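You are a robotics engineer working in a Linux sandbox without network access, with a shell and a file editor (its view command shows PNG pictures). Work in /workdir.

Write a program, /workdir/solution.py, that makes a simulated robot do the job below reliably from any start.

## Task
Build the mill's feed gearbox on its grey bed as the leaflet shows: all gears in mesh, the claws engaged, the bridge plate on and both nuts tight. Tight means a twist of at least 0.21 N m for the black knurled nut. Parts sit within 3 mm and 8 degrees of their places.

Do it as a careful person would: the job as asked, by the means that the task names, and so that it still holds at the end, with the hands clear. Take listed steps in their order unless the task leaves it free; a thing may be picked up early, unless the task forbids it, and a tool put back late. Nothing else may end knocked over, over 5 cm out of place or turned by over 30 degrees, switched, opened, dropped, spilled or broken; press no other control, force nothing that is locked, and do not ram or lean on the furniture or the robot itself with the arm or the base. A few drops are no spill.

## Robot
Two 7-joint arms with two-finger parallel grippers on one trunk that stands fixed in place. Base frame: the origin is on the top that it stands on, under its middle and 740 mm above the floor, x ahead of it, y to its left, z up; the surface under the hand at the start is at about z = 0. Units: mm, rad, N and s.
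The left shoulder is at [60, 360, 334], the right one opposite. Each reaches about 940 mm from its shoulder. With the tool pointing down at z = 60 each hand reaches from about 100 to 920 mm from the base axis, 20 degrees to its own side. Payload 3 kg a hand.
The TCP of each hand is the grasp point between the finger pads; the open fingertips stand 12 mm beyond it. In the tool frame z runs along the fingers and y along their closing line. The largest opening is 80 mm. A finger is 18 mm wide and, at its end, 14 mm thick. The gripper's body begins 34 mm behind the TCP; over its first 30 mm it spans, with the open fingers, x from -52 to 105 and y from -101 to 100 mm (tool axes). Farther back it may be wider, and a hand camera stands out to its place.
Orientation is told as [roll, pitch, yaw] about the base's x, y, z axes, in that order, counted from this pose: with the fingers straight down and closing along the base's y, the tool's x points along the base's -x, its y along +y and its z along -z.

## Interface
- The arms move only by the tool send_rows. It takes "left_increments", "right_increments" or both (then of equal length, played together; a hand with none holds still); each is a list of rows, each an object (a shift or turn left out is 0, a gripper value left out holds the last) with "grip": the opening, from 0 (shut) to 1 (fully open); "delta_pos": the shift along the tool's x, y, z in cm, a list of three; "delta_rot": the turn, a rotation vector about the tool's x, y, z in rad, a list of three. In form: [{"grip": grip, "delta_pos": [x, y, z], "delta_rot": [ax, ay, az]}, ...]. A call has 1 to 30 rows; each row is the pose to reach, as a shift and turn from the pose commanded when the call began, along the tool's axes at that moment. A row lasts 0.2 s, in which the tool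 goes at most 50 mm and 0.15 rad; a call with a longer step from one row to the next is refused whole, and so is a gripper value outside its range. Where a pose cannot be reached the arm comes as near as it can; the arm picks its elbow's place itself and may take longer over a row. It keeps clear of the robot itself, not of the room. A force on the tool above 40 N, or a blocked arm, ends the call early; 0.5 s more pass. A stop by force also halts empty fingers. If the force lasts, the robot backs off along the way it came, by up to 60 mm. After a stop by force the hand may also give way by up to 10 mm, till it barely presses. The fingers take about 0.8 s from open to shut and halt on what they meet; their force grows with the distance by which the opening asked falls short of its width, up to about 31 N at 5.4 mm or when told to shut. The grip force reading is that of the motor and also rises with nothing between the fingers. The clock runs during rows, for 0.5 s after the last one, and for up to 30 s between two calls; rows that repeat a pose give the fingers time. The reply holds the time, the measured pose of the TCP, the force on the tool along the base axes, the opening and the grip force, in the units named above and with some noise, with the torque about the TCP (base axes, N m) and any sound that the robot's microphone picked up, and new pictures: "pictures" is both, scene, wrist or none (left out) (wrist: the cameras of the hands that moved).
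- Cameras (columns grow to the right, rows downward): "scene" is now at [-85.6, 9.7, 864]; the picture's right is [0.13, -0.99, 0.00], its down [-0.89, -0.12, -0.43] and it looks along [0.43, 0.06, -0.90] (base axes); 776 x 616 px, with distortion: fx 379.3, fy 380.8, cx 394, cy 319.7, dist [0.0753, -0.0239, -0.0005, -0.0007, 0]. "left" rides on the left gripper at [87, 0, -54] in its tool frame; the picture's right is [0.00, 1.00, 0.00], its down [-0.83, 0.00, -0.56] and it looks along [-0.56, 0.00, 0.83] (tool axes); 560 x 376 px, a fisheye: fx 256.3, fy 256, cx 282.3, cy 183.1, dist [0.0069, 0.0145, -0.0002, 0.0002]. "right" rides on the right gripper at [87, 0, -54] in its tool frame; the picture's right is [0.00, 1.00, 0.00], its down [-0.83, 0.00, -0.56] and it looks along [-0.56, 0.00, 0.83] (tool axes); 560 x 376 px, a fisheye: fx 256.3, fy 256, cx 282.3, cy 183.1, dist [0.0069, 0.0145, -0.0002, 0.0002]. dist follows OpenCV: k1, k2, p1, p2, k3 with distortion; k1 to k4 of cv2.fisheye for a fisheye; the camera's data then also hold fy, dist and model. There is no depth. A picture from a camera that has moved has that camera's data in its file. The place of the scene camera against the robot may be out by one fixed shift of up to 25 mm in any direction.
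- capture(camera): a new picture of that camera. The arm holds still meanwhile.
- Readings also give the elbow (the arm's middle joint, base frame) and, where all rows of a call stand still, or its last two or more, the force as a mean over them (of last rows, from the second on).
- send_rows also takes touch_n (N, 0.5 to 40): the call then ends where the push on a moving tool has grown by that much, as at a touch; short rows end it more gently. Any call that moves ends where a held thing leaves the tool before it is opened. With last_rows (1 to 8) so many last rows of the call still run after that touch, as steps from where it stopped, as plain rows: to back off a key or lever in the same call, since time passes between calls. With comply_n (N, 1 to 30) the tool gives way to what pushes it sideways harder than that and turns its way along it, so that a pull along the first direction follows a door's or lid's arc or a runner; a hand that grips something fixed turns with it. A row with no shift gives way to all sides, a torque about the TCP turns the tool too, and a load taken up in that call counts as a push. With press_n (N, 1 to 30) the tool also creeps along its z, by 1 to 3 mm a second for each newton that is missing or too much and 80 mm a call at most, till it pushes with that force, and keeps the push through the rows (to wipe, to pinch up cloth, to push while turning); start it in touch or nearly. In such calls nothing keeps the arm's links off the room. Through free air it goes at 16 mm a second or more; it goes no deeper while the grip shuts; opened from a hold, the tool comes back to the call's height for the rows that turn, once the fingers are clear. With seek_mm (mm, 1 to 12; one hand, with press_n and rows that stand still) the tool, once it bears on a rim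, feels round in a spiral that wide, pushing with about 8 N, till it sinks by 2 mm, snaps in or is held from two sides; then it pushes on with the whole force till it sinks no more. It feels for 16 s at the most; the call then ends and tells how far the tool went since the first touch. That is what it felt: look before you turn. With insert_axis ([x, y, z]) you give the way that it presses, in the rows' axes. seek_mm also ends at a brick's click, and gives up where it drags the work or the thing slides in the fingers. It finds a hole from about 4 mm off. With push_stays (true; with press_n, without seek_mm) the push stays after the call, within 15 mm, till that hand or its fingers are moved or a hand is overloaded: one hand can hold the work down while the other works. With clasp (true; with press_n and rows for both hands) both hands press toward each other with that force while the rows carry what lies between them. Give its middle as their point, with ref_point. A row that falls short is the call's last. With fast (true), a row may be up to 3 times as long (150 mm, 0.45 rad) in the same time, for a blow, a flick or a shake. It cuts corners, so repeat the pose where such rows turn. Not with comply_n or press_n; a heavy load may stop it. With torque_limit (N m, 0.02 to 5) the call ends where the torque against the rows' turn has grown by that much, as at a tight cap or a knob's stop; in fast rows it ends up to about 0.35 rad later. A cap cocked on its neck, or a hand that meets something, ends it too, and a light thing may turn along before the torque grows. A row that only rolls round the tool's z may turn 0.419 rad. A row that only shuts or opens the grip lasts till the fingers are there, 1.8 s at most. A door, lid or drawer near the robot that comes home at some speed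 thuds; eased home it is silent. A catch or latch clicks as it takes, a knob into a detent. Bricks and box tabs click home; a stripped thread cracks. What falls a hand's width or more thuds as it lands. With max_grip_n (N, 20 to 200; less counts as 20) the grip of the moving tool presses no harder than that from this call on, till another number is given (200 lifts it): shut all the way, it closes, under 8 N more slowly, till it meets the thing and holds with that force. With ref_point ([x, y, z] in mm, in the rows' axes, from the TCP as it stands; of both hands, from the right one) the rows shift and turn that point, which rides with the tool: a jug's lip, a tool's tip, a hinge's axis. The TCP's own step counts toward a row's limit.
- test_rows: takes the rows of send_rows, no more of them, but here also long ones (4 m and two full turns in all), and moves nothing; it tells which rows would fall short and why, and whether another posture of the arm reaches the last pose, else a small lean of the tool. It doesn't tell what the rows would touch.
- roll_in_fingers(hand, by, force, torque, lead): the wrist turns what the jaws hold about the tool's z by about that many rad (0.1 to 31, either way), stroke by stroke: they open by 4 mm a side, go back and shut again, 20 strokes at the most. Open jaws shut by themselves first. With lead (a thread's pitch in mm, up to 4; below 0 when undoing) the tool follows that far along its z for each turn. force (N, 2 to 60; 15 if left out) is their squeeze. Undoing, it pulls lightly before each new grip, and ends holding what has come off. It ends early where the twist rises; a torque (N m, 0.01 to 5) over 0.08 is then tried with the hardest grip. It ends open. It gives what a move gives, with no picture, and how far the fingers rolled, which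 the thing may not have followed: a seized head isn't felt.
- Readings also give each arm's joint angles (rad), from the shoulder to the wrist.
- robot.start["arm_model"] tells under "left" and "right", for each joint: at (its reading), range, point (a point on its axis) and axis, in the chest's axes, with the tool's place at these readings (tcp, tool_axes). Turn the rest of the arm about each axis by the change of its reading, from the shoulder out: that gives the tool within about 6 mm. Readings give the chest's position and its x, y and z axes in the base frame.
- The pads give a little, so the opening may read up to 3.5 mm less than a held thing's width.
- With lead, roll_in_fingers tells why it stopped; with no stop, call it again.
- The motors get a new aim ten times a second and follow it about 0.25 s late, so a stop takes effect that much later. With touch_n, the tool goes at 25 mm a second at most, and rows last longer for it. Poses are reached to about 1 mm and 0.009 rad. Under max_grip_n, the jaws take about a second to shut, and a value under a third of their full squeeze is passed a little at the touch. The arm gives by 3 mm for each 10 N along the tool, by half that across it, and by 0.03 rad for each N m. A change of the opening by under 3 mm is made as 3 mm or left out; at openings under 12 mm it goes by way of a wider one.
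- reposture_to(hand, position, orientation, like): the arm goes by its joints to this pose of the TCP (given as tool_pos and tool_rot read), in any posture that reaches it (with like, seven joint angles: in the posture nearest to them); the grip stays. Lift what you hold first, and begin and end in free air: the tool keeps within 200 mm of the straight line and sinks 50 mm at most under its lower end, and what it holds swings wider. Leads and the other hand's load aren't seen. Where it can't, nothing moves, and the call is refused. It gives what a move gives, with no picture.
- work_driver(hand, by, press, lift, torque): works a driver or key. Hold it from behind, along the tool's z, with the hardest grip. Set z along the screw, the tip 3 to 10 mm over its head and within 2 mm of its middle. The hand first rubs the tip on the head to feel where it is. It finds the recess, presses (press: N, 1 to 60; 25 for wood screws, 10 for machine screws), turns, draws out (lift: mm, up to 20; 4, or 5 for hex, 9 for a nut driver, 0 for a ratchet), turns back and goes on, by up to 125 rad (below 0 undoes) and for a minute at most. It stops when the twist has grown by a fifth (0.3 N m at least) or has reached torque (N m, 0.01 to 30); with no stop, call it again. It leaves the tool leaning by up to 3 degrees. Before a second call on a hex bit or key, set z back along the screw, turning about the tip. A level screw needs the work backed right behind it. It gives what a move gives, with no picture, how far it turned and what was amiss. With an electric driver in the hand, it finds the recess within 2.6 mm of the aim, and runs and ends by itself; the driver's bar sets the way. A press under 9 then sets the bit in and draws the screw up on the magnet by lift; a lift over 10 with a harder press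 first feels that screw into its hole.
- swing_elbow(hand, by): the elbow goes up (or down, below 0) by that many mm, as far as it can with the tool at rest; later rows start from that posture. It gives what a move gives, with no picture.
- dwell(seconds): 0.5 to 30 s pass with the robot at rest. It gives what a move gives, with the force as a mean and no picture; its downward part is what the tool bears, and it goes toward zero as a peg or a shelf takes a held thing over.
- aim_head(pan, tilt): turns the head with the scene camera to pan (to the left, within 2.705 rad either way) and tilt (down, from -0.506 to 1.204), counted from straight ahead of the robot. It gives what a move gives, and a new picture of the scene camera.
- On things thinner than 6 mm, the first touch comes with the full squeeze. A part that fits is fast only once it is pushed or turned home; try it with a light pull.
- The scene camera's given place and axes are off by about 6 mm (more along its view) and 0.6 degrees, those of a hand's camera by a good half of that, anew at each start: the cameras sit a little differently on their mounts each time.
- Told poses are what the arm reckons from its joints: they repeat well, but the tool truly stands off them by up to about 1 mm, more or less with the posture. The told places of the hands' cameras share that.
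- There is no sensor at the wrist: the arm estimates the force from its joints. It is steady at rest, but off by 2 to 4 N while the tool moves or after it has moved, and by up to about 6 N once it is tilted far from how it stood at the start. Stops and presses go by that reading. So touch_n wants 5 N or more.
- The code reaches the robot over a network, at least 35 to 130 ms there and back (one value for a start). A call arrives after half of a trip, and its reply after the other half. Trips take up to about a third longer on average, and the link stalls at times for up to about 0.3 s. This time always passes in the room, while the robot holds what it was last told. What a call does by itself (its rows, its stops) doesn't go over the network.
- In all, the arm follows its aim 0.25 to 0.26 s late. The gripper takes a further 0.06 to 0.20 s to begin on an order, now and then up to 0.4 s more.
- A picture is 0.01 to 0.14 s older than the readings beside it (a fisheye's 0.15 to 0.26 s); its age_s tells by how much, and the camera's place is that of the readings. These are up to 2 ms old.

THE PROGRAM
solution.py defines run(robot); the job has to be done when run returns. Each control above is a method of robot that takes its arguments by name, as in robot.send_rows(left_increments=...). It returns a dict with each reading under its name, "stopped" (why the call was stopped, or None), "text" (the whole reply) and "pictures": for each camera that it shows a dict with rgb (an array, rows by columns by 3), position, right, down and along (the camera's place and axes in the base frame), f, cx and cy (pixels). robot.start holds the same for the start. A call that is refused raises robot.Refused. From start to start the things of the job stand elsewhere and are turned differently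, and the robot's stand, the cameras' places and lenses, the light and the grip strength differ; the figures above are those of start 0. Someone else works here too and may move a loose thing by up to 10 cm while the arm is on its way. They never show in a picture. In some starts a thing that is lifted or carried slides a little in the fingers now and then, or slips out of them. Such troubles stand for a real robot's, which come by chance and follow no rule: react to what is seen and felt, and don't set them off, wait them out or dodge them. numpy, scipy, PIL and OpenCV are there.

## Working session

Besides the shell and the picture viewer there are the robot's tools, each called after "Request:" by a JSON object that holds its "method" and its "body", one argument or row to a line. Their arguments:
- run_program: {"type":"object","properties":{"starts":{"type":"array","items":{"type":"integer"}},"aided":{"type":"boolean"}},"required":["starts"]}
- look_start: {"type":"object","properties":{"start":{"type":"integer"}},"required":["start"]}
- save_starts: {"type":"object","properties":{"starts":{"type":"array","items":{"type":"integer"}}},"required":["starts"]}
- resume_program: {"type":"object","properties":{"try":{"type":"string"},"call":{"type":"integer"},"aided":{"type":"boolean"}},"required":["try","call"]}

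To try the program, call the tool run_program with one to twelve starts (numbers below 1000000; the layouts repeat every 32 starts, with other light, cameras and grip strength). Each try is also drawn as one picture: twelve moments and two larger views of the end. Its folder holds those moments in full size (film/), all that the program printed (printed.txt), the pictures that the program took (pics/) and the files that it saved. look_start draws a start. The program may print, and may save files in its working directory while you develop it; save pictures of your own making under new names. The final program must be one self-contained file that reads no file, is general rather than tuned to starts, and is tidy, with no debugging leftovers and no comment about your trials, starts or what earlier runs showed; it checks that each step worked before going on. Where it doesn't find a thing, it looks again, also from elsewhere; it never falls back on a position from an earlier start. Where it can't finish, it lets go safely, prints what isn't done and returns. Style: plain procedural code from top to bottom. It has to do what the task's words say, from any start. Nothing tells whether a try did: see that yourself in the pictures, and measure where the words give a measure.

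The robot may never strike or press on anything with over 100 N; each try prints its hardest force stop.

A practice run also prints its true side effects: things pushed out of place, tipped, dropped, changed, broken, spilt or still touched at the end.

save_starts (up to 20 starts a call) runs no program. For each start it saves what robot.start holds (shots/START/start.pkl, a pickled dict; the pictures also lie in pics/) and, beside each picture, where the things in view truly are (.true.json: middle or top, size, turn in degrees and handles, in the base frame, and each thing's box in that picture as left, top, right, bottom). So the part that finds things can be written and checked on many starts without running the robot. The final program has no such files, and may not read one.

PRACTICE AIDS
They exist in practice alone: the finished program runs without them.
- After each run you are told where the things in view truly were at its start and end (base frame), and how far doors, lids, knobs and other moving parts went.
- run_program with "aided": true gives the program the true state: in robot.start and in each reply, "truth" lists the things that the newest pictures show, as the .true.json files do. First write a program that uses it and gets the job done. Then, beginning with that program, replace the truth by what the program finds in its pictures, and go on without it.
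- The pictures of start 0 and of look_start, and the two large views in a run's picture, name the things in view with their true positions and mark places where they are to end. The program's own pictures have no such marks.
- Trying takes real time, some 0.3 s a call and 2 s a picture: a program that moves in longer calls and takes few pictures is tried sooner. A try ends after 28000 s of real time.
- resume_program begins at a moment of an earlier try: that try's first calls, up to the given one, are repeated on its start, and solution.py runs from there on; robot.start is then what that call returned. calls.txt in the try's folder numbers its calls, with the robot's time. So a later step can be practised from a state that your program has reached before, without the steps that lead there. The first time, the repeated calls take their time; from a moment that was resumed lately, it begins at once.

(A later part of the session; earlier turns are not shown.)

```bash
cd /workdir && ls -la . src src_v1 && wc -l src/* src_v1/* && cat build.py
```

```text
.:
total 108
drwxr-xr-x  9 agent agent  4096 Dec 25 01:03 .
drwxr-xr-x 22 root  root   4096 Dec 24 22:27 ..
-rw-r--r--  1 agent agent   455 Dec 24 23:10 build.py
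-rw-r--r--  1 agent agent  1043 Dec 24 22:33 lib0.py
-rw-r--r--  1 agent agent   403 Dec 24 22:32 mont.py
drwxr-xr-x  2 agent agent  4096 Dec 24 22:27 pics
drwxr-xr-x 60 agent agent  4096 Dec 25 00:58 runs
drwxr-xr-x 34 agent agent  4096 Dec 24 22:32 shots
-rw-r--r--  1 agent agent 50898 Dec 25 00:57 solution.py
drwxr-xr-x  2 agent agent  4096 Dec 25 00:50 src
drwxr-xr-x  2 agent agent  4096 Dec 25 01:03 src_v1
drwxr-xr-x  3 agent agent  4096 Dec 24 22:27 start0
-rw-r--r--  1 agent agent   410 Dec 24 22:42 svm.py
drwxr-xr-x  2 agent agent  4096 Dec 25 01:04 tmp

src:
total 104
drwxr-xr-x 2 agent agent  4096 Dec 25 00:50 .
drwxr-xr-x 9 agent agent  4096 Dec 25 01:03 ..
-rw-r--r-- 1 agent agent  9685 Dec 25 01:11 a_head.py
-rw-r--r-- 1 agent agent  6515 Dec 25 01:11 b_arm.py
-rw-r--r-- 1 agent agent  5340 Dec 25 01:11 c_see.py
-rw-r--r-- 1 agent agent  4505 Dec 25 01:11 d_fit.py
-rw-r--r-- 1 agent agent  7729 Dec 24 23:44 e_survey.py
-rw-r--r-- 1 agent agent  5419 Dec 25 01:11 f_plan.py
-rw-r--r-- 1 agent agent 12234 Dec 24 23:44 g_steps.py
-rw-r--r-- 1 agent agent  3544 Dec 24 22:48 x_kin.py
-rw-r--r-- 1 agent agent  2894 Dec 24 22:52 x_vis.py
-rw-r--r-- 1 agent agent  1868 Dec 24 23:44 y_dbg.py
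-rw-r--r-- 1 agent agent   310 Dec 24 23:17 z_survey.py
-rw-r--r-- 1 agent agent  2470 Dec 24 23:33 z_t1.py
-rw-r--r-- 1 agent agent   395 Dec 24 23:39 z_t2.py
-rw-r--r-- 1 agent agent   969 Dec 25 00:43 z_t3.py
-rw-r--r-- 1 agent agent  2283 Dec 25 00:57 z_t4.py

src_v1:
total 96
drwxr-xr-x 2 agent agent  4096 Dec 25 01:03 .
drwxr-xr-x 9 agent agent  4096 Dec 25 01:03 ..
-rw-r--r-- 1 agent agent  5799 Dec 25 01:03 a_head.py
-rw-r--r-- 1 agent agent  7075 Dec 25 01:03 b_arm.py
-rw-r--r-- 1 agent agent  5434 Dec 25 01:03 c_see.py
-rw-r--r-- 1 agent agent  2583 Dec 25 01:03 d_fit.py
-rw-r--r-- 1 agent agent  7729 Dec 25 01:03 e_survey.py
-rw-r--r-- 1 agent agent  5891 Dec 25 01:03 f_plan.py
-rw-r--r-- 1 agent agent 12234 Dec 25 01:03 g_steps.py
-rw-r--r-- 1 agent agent  3544 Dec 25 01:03 x_kin.py
-rw-r--r-- 1 agent agent  2894 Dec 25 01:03 x_vis.py
-rw-r--r-- 1 agent agent  1868 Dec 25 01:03 y_dbg.py
-rw-r--r-- 1 agent agent   310 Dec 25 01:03 z_survey.py
-rw-r--r-- 1 agent agent  2470 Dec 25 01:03 z_t1.py
-rw-r--r-- 1 agent agent   395 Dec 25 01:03 z_t2.py
-rw-r--r-- 1 agent agent   969 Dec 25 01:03 z_t3.py
-rw-r--r-- 1 agent agent  2283 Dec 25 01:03 z_t4.py
   220 src/a_head.py
   142 src/b_arm.py
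   117 src/c_see.py
    80 src/d_fit.py
   156 src/e_survey.py
   113 src/f_plan.py
   270 src/g_steps.py
    79 src/x_kin.py
    60 src/x_vis.py
    33 src/y_dbg.py
     9 src/z_survey.py
    40 src/z_t1.py
     7 src/z_t2.py
    19 src/z_t3.py
    37 src/z_t4.py
   129 src_v1/a_head.py
   156 src_v1/b_arm.py
   119 src_v1/c_see.py
    56 src_v1/d_fit.py
   156 src_v1/e_survey.py
   121 src_v1/f_plan.py
   270 src_v1/g_steps.py
    79 src_v1/x_kin.py
    60 src_v1/x_vis.py
    33 src_v1/y_dbg.py
     9 src_v1/z_survey.py
    40 src_v1/z_t1.py
     7 src_v1/z_t2.py
    19 src_v1/z_t3.py
    37 src_v1/z_t4.py
  2673 total
import sys,glob,re
mode=sys.argv[1]
s=''.join(open(f).read() for f in sorted(glob.glob('/workdir/src/[a-h]_*.py')))
if mode=='final':
    s=''.join(l for l in s.splitlines(True) if '#DBG' not in l).rstrip()+'\n'
else:
    s=s.rstrip()+'\n\n\n'+open('/workdir/src/y_dbg.py').read()
    if mode!='dbg': s+=open(f'/workdir/src/z_{mode}.py').read()
open('/workdir/solution.py','w').write(s)
compile(s,'solution.py','exec'); print(len(s.splitlines()),'lines')
```

```bash
cd /workdir && cat src/a_head.py src/b_arm.py
```

```text
"""Builds the mill's feed gearbox on its bed. Lengths are in mm, angles in rad, forces in N."""
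import cv2
import numpy as np
from scipy.optimize import least_squares
from scipy.spatial import KDTree
from scipy.spatial.transform import Rotation
import pickle, time  #DBG

UP = np.array([0., 0., 1.])
LEVEL = np.eye(3)[:2]
RING = np.array([(np.cos(angle), np.sin(angle), 0.) for angle in np.arange(36) * np.pi / 18])
ALL_YAWS = np.arange(24) * np.pi / 12

# The robot.
HANDS = ('right', 'left')
OTHER = {'right': 'left', 'left': 'right'}
SIDE = {'right': 1, 'left': -1}
DOWNWARD = np.diag([-1., 1., -1.])      # the tool's axes at roll = pitch = yaw = 0
UPPER_ARM, ELBOW_CRANK, FOREARM, WRIST_CRANK, HAND_LENGTH = 316., 82.5, 384., 88., 206.7
MOUNT = np.array([87., 0., -54.]), np.array([[0., -.827, -.5622], [1., 0., 0.], [0., -.5622, .827]])
TRAVEL_HEIGHT, APPROACH_HEIGHT = 195., 165.     # of the TCP, for moves by the joints and for straight ones
TILTS = (0., .2, .35, .55, .7, .85, .95)        # of the hand, where it cannot come straight down
LYING_TILT = -.42                               # in which it takes a part that it is to stand up
FINGER_ROOM = 14.                               # how much wider than a part the fingers come down

# The bed. Places on it are counted along its length from the middle axle, positive toward the nearer stud.
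BED_MIDDLE, BED_TOP, HOLE_RADIUS = -7.5, 20., 5.2
AXLE_PLACES, AXLE_TOP = (52.5, 0., -52.5), 81.
STUD_PLACES, STUD_TOP, THREAD_PITCH = (100., -115.), 86., 1.25
STAND_PLACES, STAND_FLOOR = (-40., 0., 40.), 6.
KIT_REACH = 440.        # the kit lies within this distance to either side of its bed

# Colours as middle and spread of (log brightness, log red/green, log blue/green) against the mat.
COLOURS = {
    'mat': ((0., 0., 0.), (2., .07, .06)),
    'grey': ((.25, .17, .11), (.3, .06, .06)),
    'bright': ((.85, .19, .15), (.33, .06, .06)),
    'black': ((-.2, .17, .18), (.35, .07, .07)),
    'cream': ((.75, .25, 0.), (.35, .06, .07)),
    'brass': ((.3, .38, -.85), (.6, .14, .3)),
    'copper': ((-.1, .56, -.3), (.6, .17, .2)),
    'wood': ((.1, .46, -.28), (.35, .08, .1)),
    'blue': ((0., .03, .33), (.6, .1, .11)),
}

# The things as they stand upright, with heights from their foot.
#   size: length, width and height of a flat thing      body: (radius, bottom, top) of a round thing's cylinders
#   rims: (radius, height) of its sharp edges           teeth: their number and outer radius
#   face: (inner radius, outer radius, height) of the coloured face by which it is known
#   grips: (width between the fingers, height of the TCP, steepest tilt of the hand)
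#   lying: height of the foot and slope of the axis when it lies on its side
THINGS = {
    'bed': dict(size=(265., 84., BED_TOP), colour='grey'),
    'lugs': dict(size=(310., 26., 10.)),
    'stand': dict(size=(128., 48., 20.), colour='wood'),
    'plate': dict(size=(244., 30., 10.), colour='bright', grips=[(30., 13.5, .35)]),
    'stud': dict(body=[(4., 0., 66.)], rims=[(3., 66.)]),
    'axle': dict(body=[(5., 0., 76.)], rims=[(2.9, 0.), (2.9, 76.)], colour='bright',
                 grips=[(10., 63., 1.)], lying=(5., 0.), reversible=True),
    'bush': dict(body=[(12.4, 0., 4.), (7.9, 4., 47.)], colour='copper', face=(4.5, 8., 47.),
                 rims=[(5., 0.), (12.4, 0.), (12.4, 4.), (7.9, 46.8), (5., 46.8)],
                 grips=[(16., 42., 1.)], lying=(12.7, -.104)),
    'black gear': dict(body=[(14.5, 0., 12.), (12.2, 12., 42.)], teeth=(14, 20.), colour='black', face=(8.5, 12.2, 42.),
                       rims=[(8.2, 0.), (14.5, 0.), (14.5, 11.2), (12.2, 41.3), (8.2, 41.3)],
                       grips=[(24., 39., 1.)], lying=(22., -.24)),
    'steel gear': dict(body=[(31.7, 0., 12.), (13.6, 12., 18.)], teeth=(28, 37.5), colour='bright', face=(14., 32., 12.),
                       rims=[(8.1, 0.), (31.7, 0.), (31.7, 11.), (13.6, 17.2), (8.1, 17.2)],
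                       grips=[(27., 24.7, .35), (74., 13.5, .85)], lying=(37., 0.)),
    'spacer': dict(body=[(12.3, 0., 23.)], colour='bright', face=(8.5, 12.3, 22.5),
                   rims=[(8.1, 0.), (12.3, 0.), (12.3, 22.1), (8.1, 22.1)],
                   grips=[(24., 26., 1.)], lying=(12., 0.), reversible=True),
    'brass gear': dict(body=[(12., 0., 5.), (17., 5., 17.), (12., 17., 24.)], teeth=(16, 22.5), colour='brass',
                       face=(9., 18., 20.), rims=[(8.1, 0.), (17., 5.5), (17., 16.3), (12., 23.3), (8.1, 23.3)],
                       grips=[(44., 19., 1.), (24., 30., .35)], lying=(22., 0.)),
    'cream gear': dict(body=[(29.3, 0., 12.), (13.6, 12., 19.)], teeth=(26, 35.), colour='cream', face=(9., 30., 12.),
                       rims=[(8.1, 0.), (29.3, 0.), (29.3, 11.), (13.6, 18.), (8.1, 18.)],
                       grips=[(69., 13.5, .85), (27., 25., .35)], lying=(34.5, 0.)),
    'pillar': dict(body=[(10.2, 0., 48.)], colour='blue', face=(4., 10.3, 47.5),
                   rims=[(4., 0.), (10.2, 0.), (10.2, 47.2), (4., 47.2)],
                   grips=[(20., 42., 1.)], lying=(10., 0.), reversible=True),
    'nut': dict(body=[(9., 0., 5.), (14.8, 5., 17.)], colour='black', face=(5., 14.4, 17.),
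                rims=[(4.4, 0.), (9., 0.), (14.8, 5.5), (14.8, 16.2), (4.4, 16.2)],
                grips=[(29., 17., 1.)], lying=(14.6, 0.)),
}

# The leaflet's steps as (part, place on the bed, height of the part's foot when it is home).
STEPS = ([('axle', along, 5.) for along in AXLE_PLACES] + [('bush', along, 20.) for along in AXLE_PLACES] +
         [('black gear', 52.5, 24.), ('steel gear', 0., 24.), ('spacer', -52.5, 24.), ('brass gear', 0., 42.),
          ('cream gear', -52.5, 47.)] + [('pillar', along, 20.) for along in STUD_PLACES] +
         [('plate', BED_MIDDLE, 68.)] + [('nut', along, 78.) for along in STUD_PLACES])

S = {}      # all that the program has learnt so far


class Stuck(Exception):
    """A step cannot be finished."""


class Dropped(Exception):
    """The part has left the fingers."""


# ---------------------------------------------------------------- geometry

def turn(axis, angle):
    x, y, z = axis
    k = np.array([[0., -z, y], [z, 0., -x], [-y, x, 0.]])
    return np.eye(3) + np.sin(angle) * k + (1 - np.cos(angle)) * k @ k


def turn_vector(matrix):
    return cv2.Rodrigues(matrix)[0].ravel()


def dot(a, b):
    return np.sum(a * b, -1, keepdims=True)


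def wrap(angle, period=2 * np.pi):
    return (angle + period / 2) % period - period / 2


def heading(angle):
    return np.stack([np.cos(angle), np.sin(angle), np.zeros_like(angle)], -1)


def bearing(vector):
    return float(np.arctan2(vector[1], vector[0]))


def at_height(point, z):
    return np.array([point[0], point[1], z], float)


def apart(a, b):
    return float(np.hypot(a[0] - b[0], a[1] - b[1]))


def floor_grid(centre, reach_x, reach_y, cell):
    xs = centre[0] + np.arange(-reach_x, reach_x + cell / 2, cell)
    ys = centre[1] + np.arange(-reach_y, reach_y + cell / 2, cell)
    return np.dstack(np.meshgrid(xs, ys, [0.], indexing='ij'))


def tool_axes(yaw, tilt=0.):
    """Fingers down; a tilt about the closing line lifts the camera's side of the hand."""
    return turn(UP, yaw) @ turn((0., 1., 0.), tilt) @ DOWNWARD


# ---------------------------------------------------------------- things
# A thing has a kind, the place of its foot, a yaw, and a lean by which its top is tipped toward that yaw.

def add_thing(kind, place, yaw=0., loose=True):
    S['things'].append(dict(kind=kind, place=place, yaw=yaw, lean=0., loose=loose, failed=set()))
    return S['things'][-1]


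def is_flat(kind):
    return 'size' in THINGS[kind]


def height_of(kind):
    return THINGS[kind]['size'][2] if is_flat(kind) else THINGS[kind]['body'][-1][2]


def axes_of(thing):
    return turn(UP, thing['yaw']) @ turn((0., 1., 0.), thing['lean'])


def middle_of(thing):
    return thing['place'] + axes_of(thing)[:, 2] * height_of(thing['kind']) / 2


def shell(kind):
    """The cylinders of a round thing, teeth included."""
    body = THINGS[kind]['body']
    widest = max(body)[0]
    return [(THINGS[kind].get('teeth', (0, widest))[1] if radius == widest else radius, bottom, top) for radius, bottom, top in body]


def column(radius, bottom, top):
    rings = [(r, top) for r in np.arange(radius, 0, -8.)] + [(radius, z) for z in np.arange(bottom, top - 3, 10.)]
    return np.vstack([r * RING[::1 if r > 14 else 3] + z * UP for r, z in rings])


def cloud(thing):
    """Points on the outside of a thing."""
    if is_flat(thing['kind']):
        length, width, top = THINGS[thing['kind']]['size']
        points = floor_grid((0, 0), length / 2, width / 2, 4.).reshape(-1, 3) + top * UP
    else:
        points = np.vstack([column(*piece) for piece in shell(thing['kind'])])
    return thing['place'] + points @ axes_of(thing).T


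def footprint(thing, points, margin):
    """Which of these points lie within the margin of a thing, seen from above."""
    kind = thing['kind']
    local = np.abs((points - middle_of(thing)) @ turn(UP, thing['yaw']))[..., :2]
    if is_flat(kind):
        return (local - np.array(THINGS[kind]['size'][:2]) / 2).max(-1) < margin
    if is_lying(thing):
        return (local - (height_of(kind) / 2, max(shell(kind))[0])).max(-1) < margin
    return np.linalg.norm(local, axis=-1) < max(shell(kind))[0] + margin


def is_lying(thing):
    return 0 < thing['lean'] < np.pi


def others_than(thing):
    return [other for other in S['things'] if other is not thing]


def on_bed(hand, along, z=0.):
    """A point over the bed's middle line, as that arm reckons it."""
    x, y, yaw = S['bed'][hand]
    return np.array([x, y, z]) + along * heading(yaw)


# ---------------------------------------------------------------- the arms

def call(name, **arguments):
    reply = getattr(S['robot'], name)(**arguments)
    if 'left_tool_pos' in reply:
        S['reading'] = reply
    if reply.get('stopped') and 'touch_n' not in arguments and 'torque_limit' not in arguments: log('   STOP', name, reply['stopped'][:150], [pose(h)[0] for h in HANDS])  #DBG
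    if 'sound' in reply.get('text', ''): log('   SOUND', reply['text'][reply['text'].find('sound'):][:80])  #DBG
    return reply


def pose(hand):
    reading = S['reading']
    axes = Rotation.from_euler('xyz', reading[hand + '_tool_rot']).as_matrix() @ DOWNWARD
    return np.array(reading[hand + '_tool_pos']), axes


def opening(hand):
    return S['reading'][hand + '_gripper_width']


def shoulder(hand):
    return np.array(S['model'][hand]['point'][0]) + S['chest']


def around_shoulder(hand, inward, distance, z, tilt=0.):
    """The pose at that angle (toward the other arm) and distance from a shoulder, with the camera on the near side."""
    angle = SIDE[hand] * inward
    return at_height(shoulder(hand) + distance * heading(angle), z), tool_axes(angle, tilt)


def posture(hand, pos, axes):
    """The easiest joint angles for a pose and how strained they are, or None where there are none.
    They are sought over the last joint's range and both ways of the wrist. The left arm mirrors the right."""
    mirror = np.array([1., SIDE[hand], 1.])
    tool_x, tool_y, tool_z = (axes * np.outer(mirror, mirror)).T
    q7 = np.tile(np.arange(-3.4, 1.85, .1), 2)[:, None]
    crank = np.sin(q7) * tool_y - np.cos(q7) * tool_x
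    wrist = (pos - shoulder(hand)) * mirror - HAND_LENGTH * tool_z - WRIST_CRANK * crank

    bends = np.linspace(3.1, .5, 60)
    along = FOREARM + UPPER_ARM * np.cos(bends) + ELBOW_CRANK * np.sin(bends)
    across = ELBOW_CRANK * (np.cos(bends) - 1) - UPPER_ARM * np.sin(bends)
    span = np.sqrt(dot(wrist, wrist))
    q4, along, across = (np.interp(span, np.hypot(along, across), table) for table in (bends, along, across))

    ratio = along / np.hypot(dot(wrist, crank), dot(wrist, tool_z))
    way = np.repeat([-1, 1], len(q7) // 2)[:, None]
    q6 = wrap(np.arctan2(dot(wrist, crank), dot(wrist, tool_z)) + way * np.arccos(np.minimum(ratio, 1)))
    forearm = np.cos(q6) * tool_z + np.sin(q6) * crank
    fore_x = (wrist - along * forearm) / across
    upper, upper_x = np.cos(q4) * forearm - np.sin(q4) * fore_x, np.sin(q4) * forearm + np.cos(q4) * fore_x
    wrist_x = np.sin(q6) * tool_z - np.cos(q6) * crank
    q5 = np.arctan2(dot(wrist_x, np.cross(forearm, fore_x)), dot(wrist_x, fore_x))
    lean = np.where(dot(upper * (1, 1, 0), wrist) < 0, -1, 1)
    q1 = np.arctan2(lean * upper[:, 1:2], lean * upper[:, :1])
    q2 = lean * np.arccos(np.clip(upper[:, 2:], -1, 1))
    hinge = heading(q1[:, 0] + np.pi / 2)
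    q3 = np.arctan2(dot(upper_x, hinge), dot(upper_x, np.cross(hinge, upper)))

    joints = np.hstack([q1, q2, q3, q4, q5, q6, q7])
    low, high = np.transpose(S['model'][hand]['range'])
    elbow_height = UPPER_ARM * upper[:, 2] + ELBOW_CRANK * upper_x[:, 2]
    valid = ((joints > low + .035) & (joints < high - .035)).all(1) & (ratio[:, 0] < 1) & (q4[:, 0] > .62)
    valid &= (elbow_height > 0) & (np.abs(q5[:, 0]) < 1.7) & (wrist[:, 2] + shoulder(hand)[2] > 150)
    if not valid.any():
        return None
    strain = (320 - elbow_height) / 80 + (1.5 * np.abs(q5) + .15 * (q7 + .7) ** 2 + 6 * np.maximum(np.abs(q4 - 1.9) - .9, 0))[:, 0]
    best = np.where(valid, strain, np.inf).argmin()
    return joints[best], strain[best]


def check_hold(hand):
    held = S['held']
    if held and held['hand'] == hand:
        if 'left the tool' in (S['reading']['stopped'] or '') or opening(hand) < held['width'] - 5:
            raise Dropped


def jump(hand, pos, axes):
    """Goes to a pose by the joints. Tells whether it got there."""
    found = posture(hand, pos, axes)
    if found is None:
        return False
    try:
        reply = call('reposture_to', hand=hand, position=pos.tolist(), like=found[0].tolist(),
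                     orientation=Rotation.from_matrix(axes @ DOWNWARD).as_euler('xyz').tolist())
    except S['robot'].Refused as refusal:
        log('   refused', hand, pose(hand)[0], pos, np.array(S['reading'][hand + '_joint angles']), found[0], refusal)  #DBG
        return False
    arrived = not reply['stopped'] and np.linalg.norm(pose(hand)[0] - pos) < 5
    S['aim'][hand] = (pos, axes) if arrived else pose(hand)
    check_hold(hand)
    return arrived


def row_to(hand, pos, axes, share=1.):
    start, start_axes = S['aim'][hand]
    return dict(delta_pos=(share * start_axes.T @ (pos - start) / 10).tolist(),
                delta_rot=(share * turn_vector(start_axes.T @ axes)).tolist())


def can_reach(hand, *poses):
    """Whether the hand can go straight from one of these poses to the next."""
    text = call('test_rows', **{hand + '_increments': [row_to(hand, *goal) for goal in poses]})['text']
    if 'fall short' in text: log('   test_rows', hand, poses[-1][0], text[text.find('row '):][:110])  #DBG
    return 'fall short' not in text


def move(hand, pos=None, axes=None, width=None, step=40., rest=0, **options):
    """Goes straight to a pose in steps, sets the opening, and then holds still for some rows. Tells whether it got there."""
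    start, start_axes = S['aim'][hand]
    pos = start if pos is None else pos
    axes = start_axes if axes is None else axes
    steps = max(np.linalg.norm(pos - start) / step, np.linalg.norm(turn_vector(start_axes.T @ axes)) / .12)
    count = int(np.clip(np.ceil(steps), 1, 30 - rest))
    rows = [row_to(hand, pos, axes, min(number / count, 1)) for number in range(1, count + rest + 1)]
    if width is not None:
        rows = [dict(row, grip=float(np.clip(width / 80, 0, 1))) for row in rows]
    reply = call('send_rows', **{hand + '_increments': rows}, **options)
    arrived = not reply['stopped'] and np.linalg.norm(pose(hand)[0] - pos) < 4
    S['aim'][hand] = (pos, axes) if arrived and 'press_n' not in options else pose(hand)
    check_hold(hand)
    return arrived


def set_opening(hand, width):
    move(hand, width=width, rest=3)


def rise(hand, z=APPROACH_HEIGHT):
    pos = S['aim'][hand][0]
    if pos[2] < z - 1:
        move(hand, at_height(pos, z))


def look(hand):
    move(hand, rest=1, pictures='wrist')
    keep(hand, S['reading']['pictures'][hand])  #DBG
    return make_view(hand, S['reading']['pictures'][hand], *pose(hand))
```

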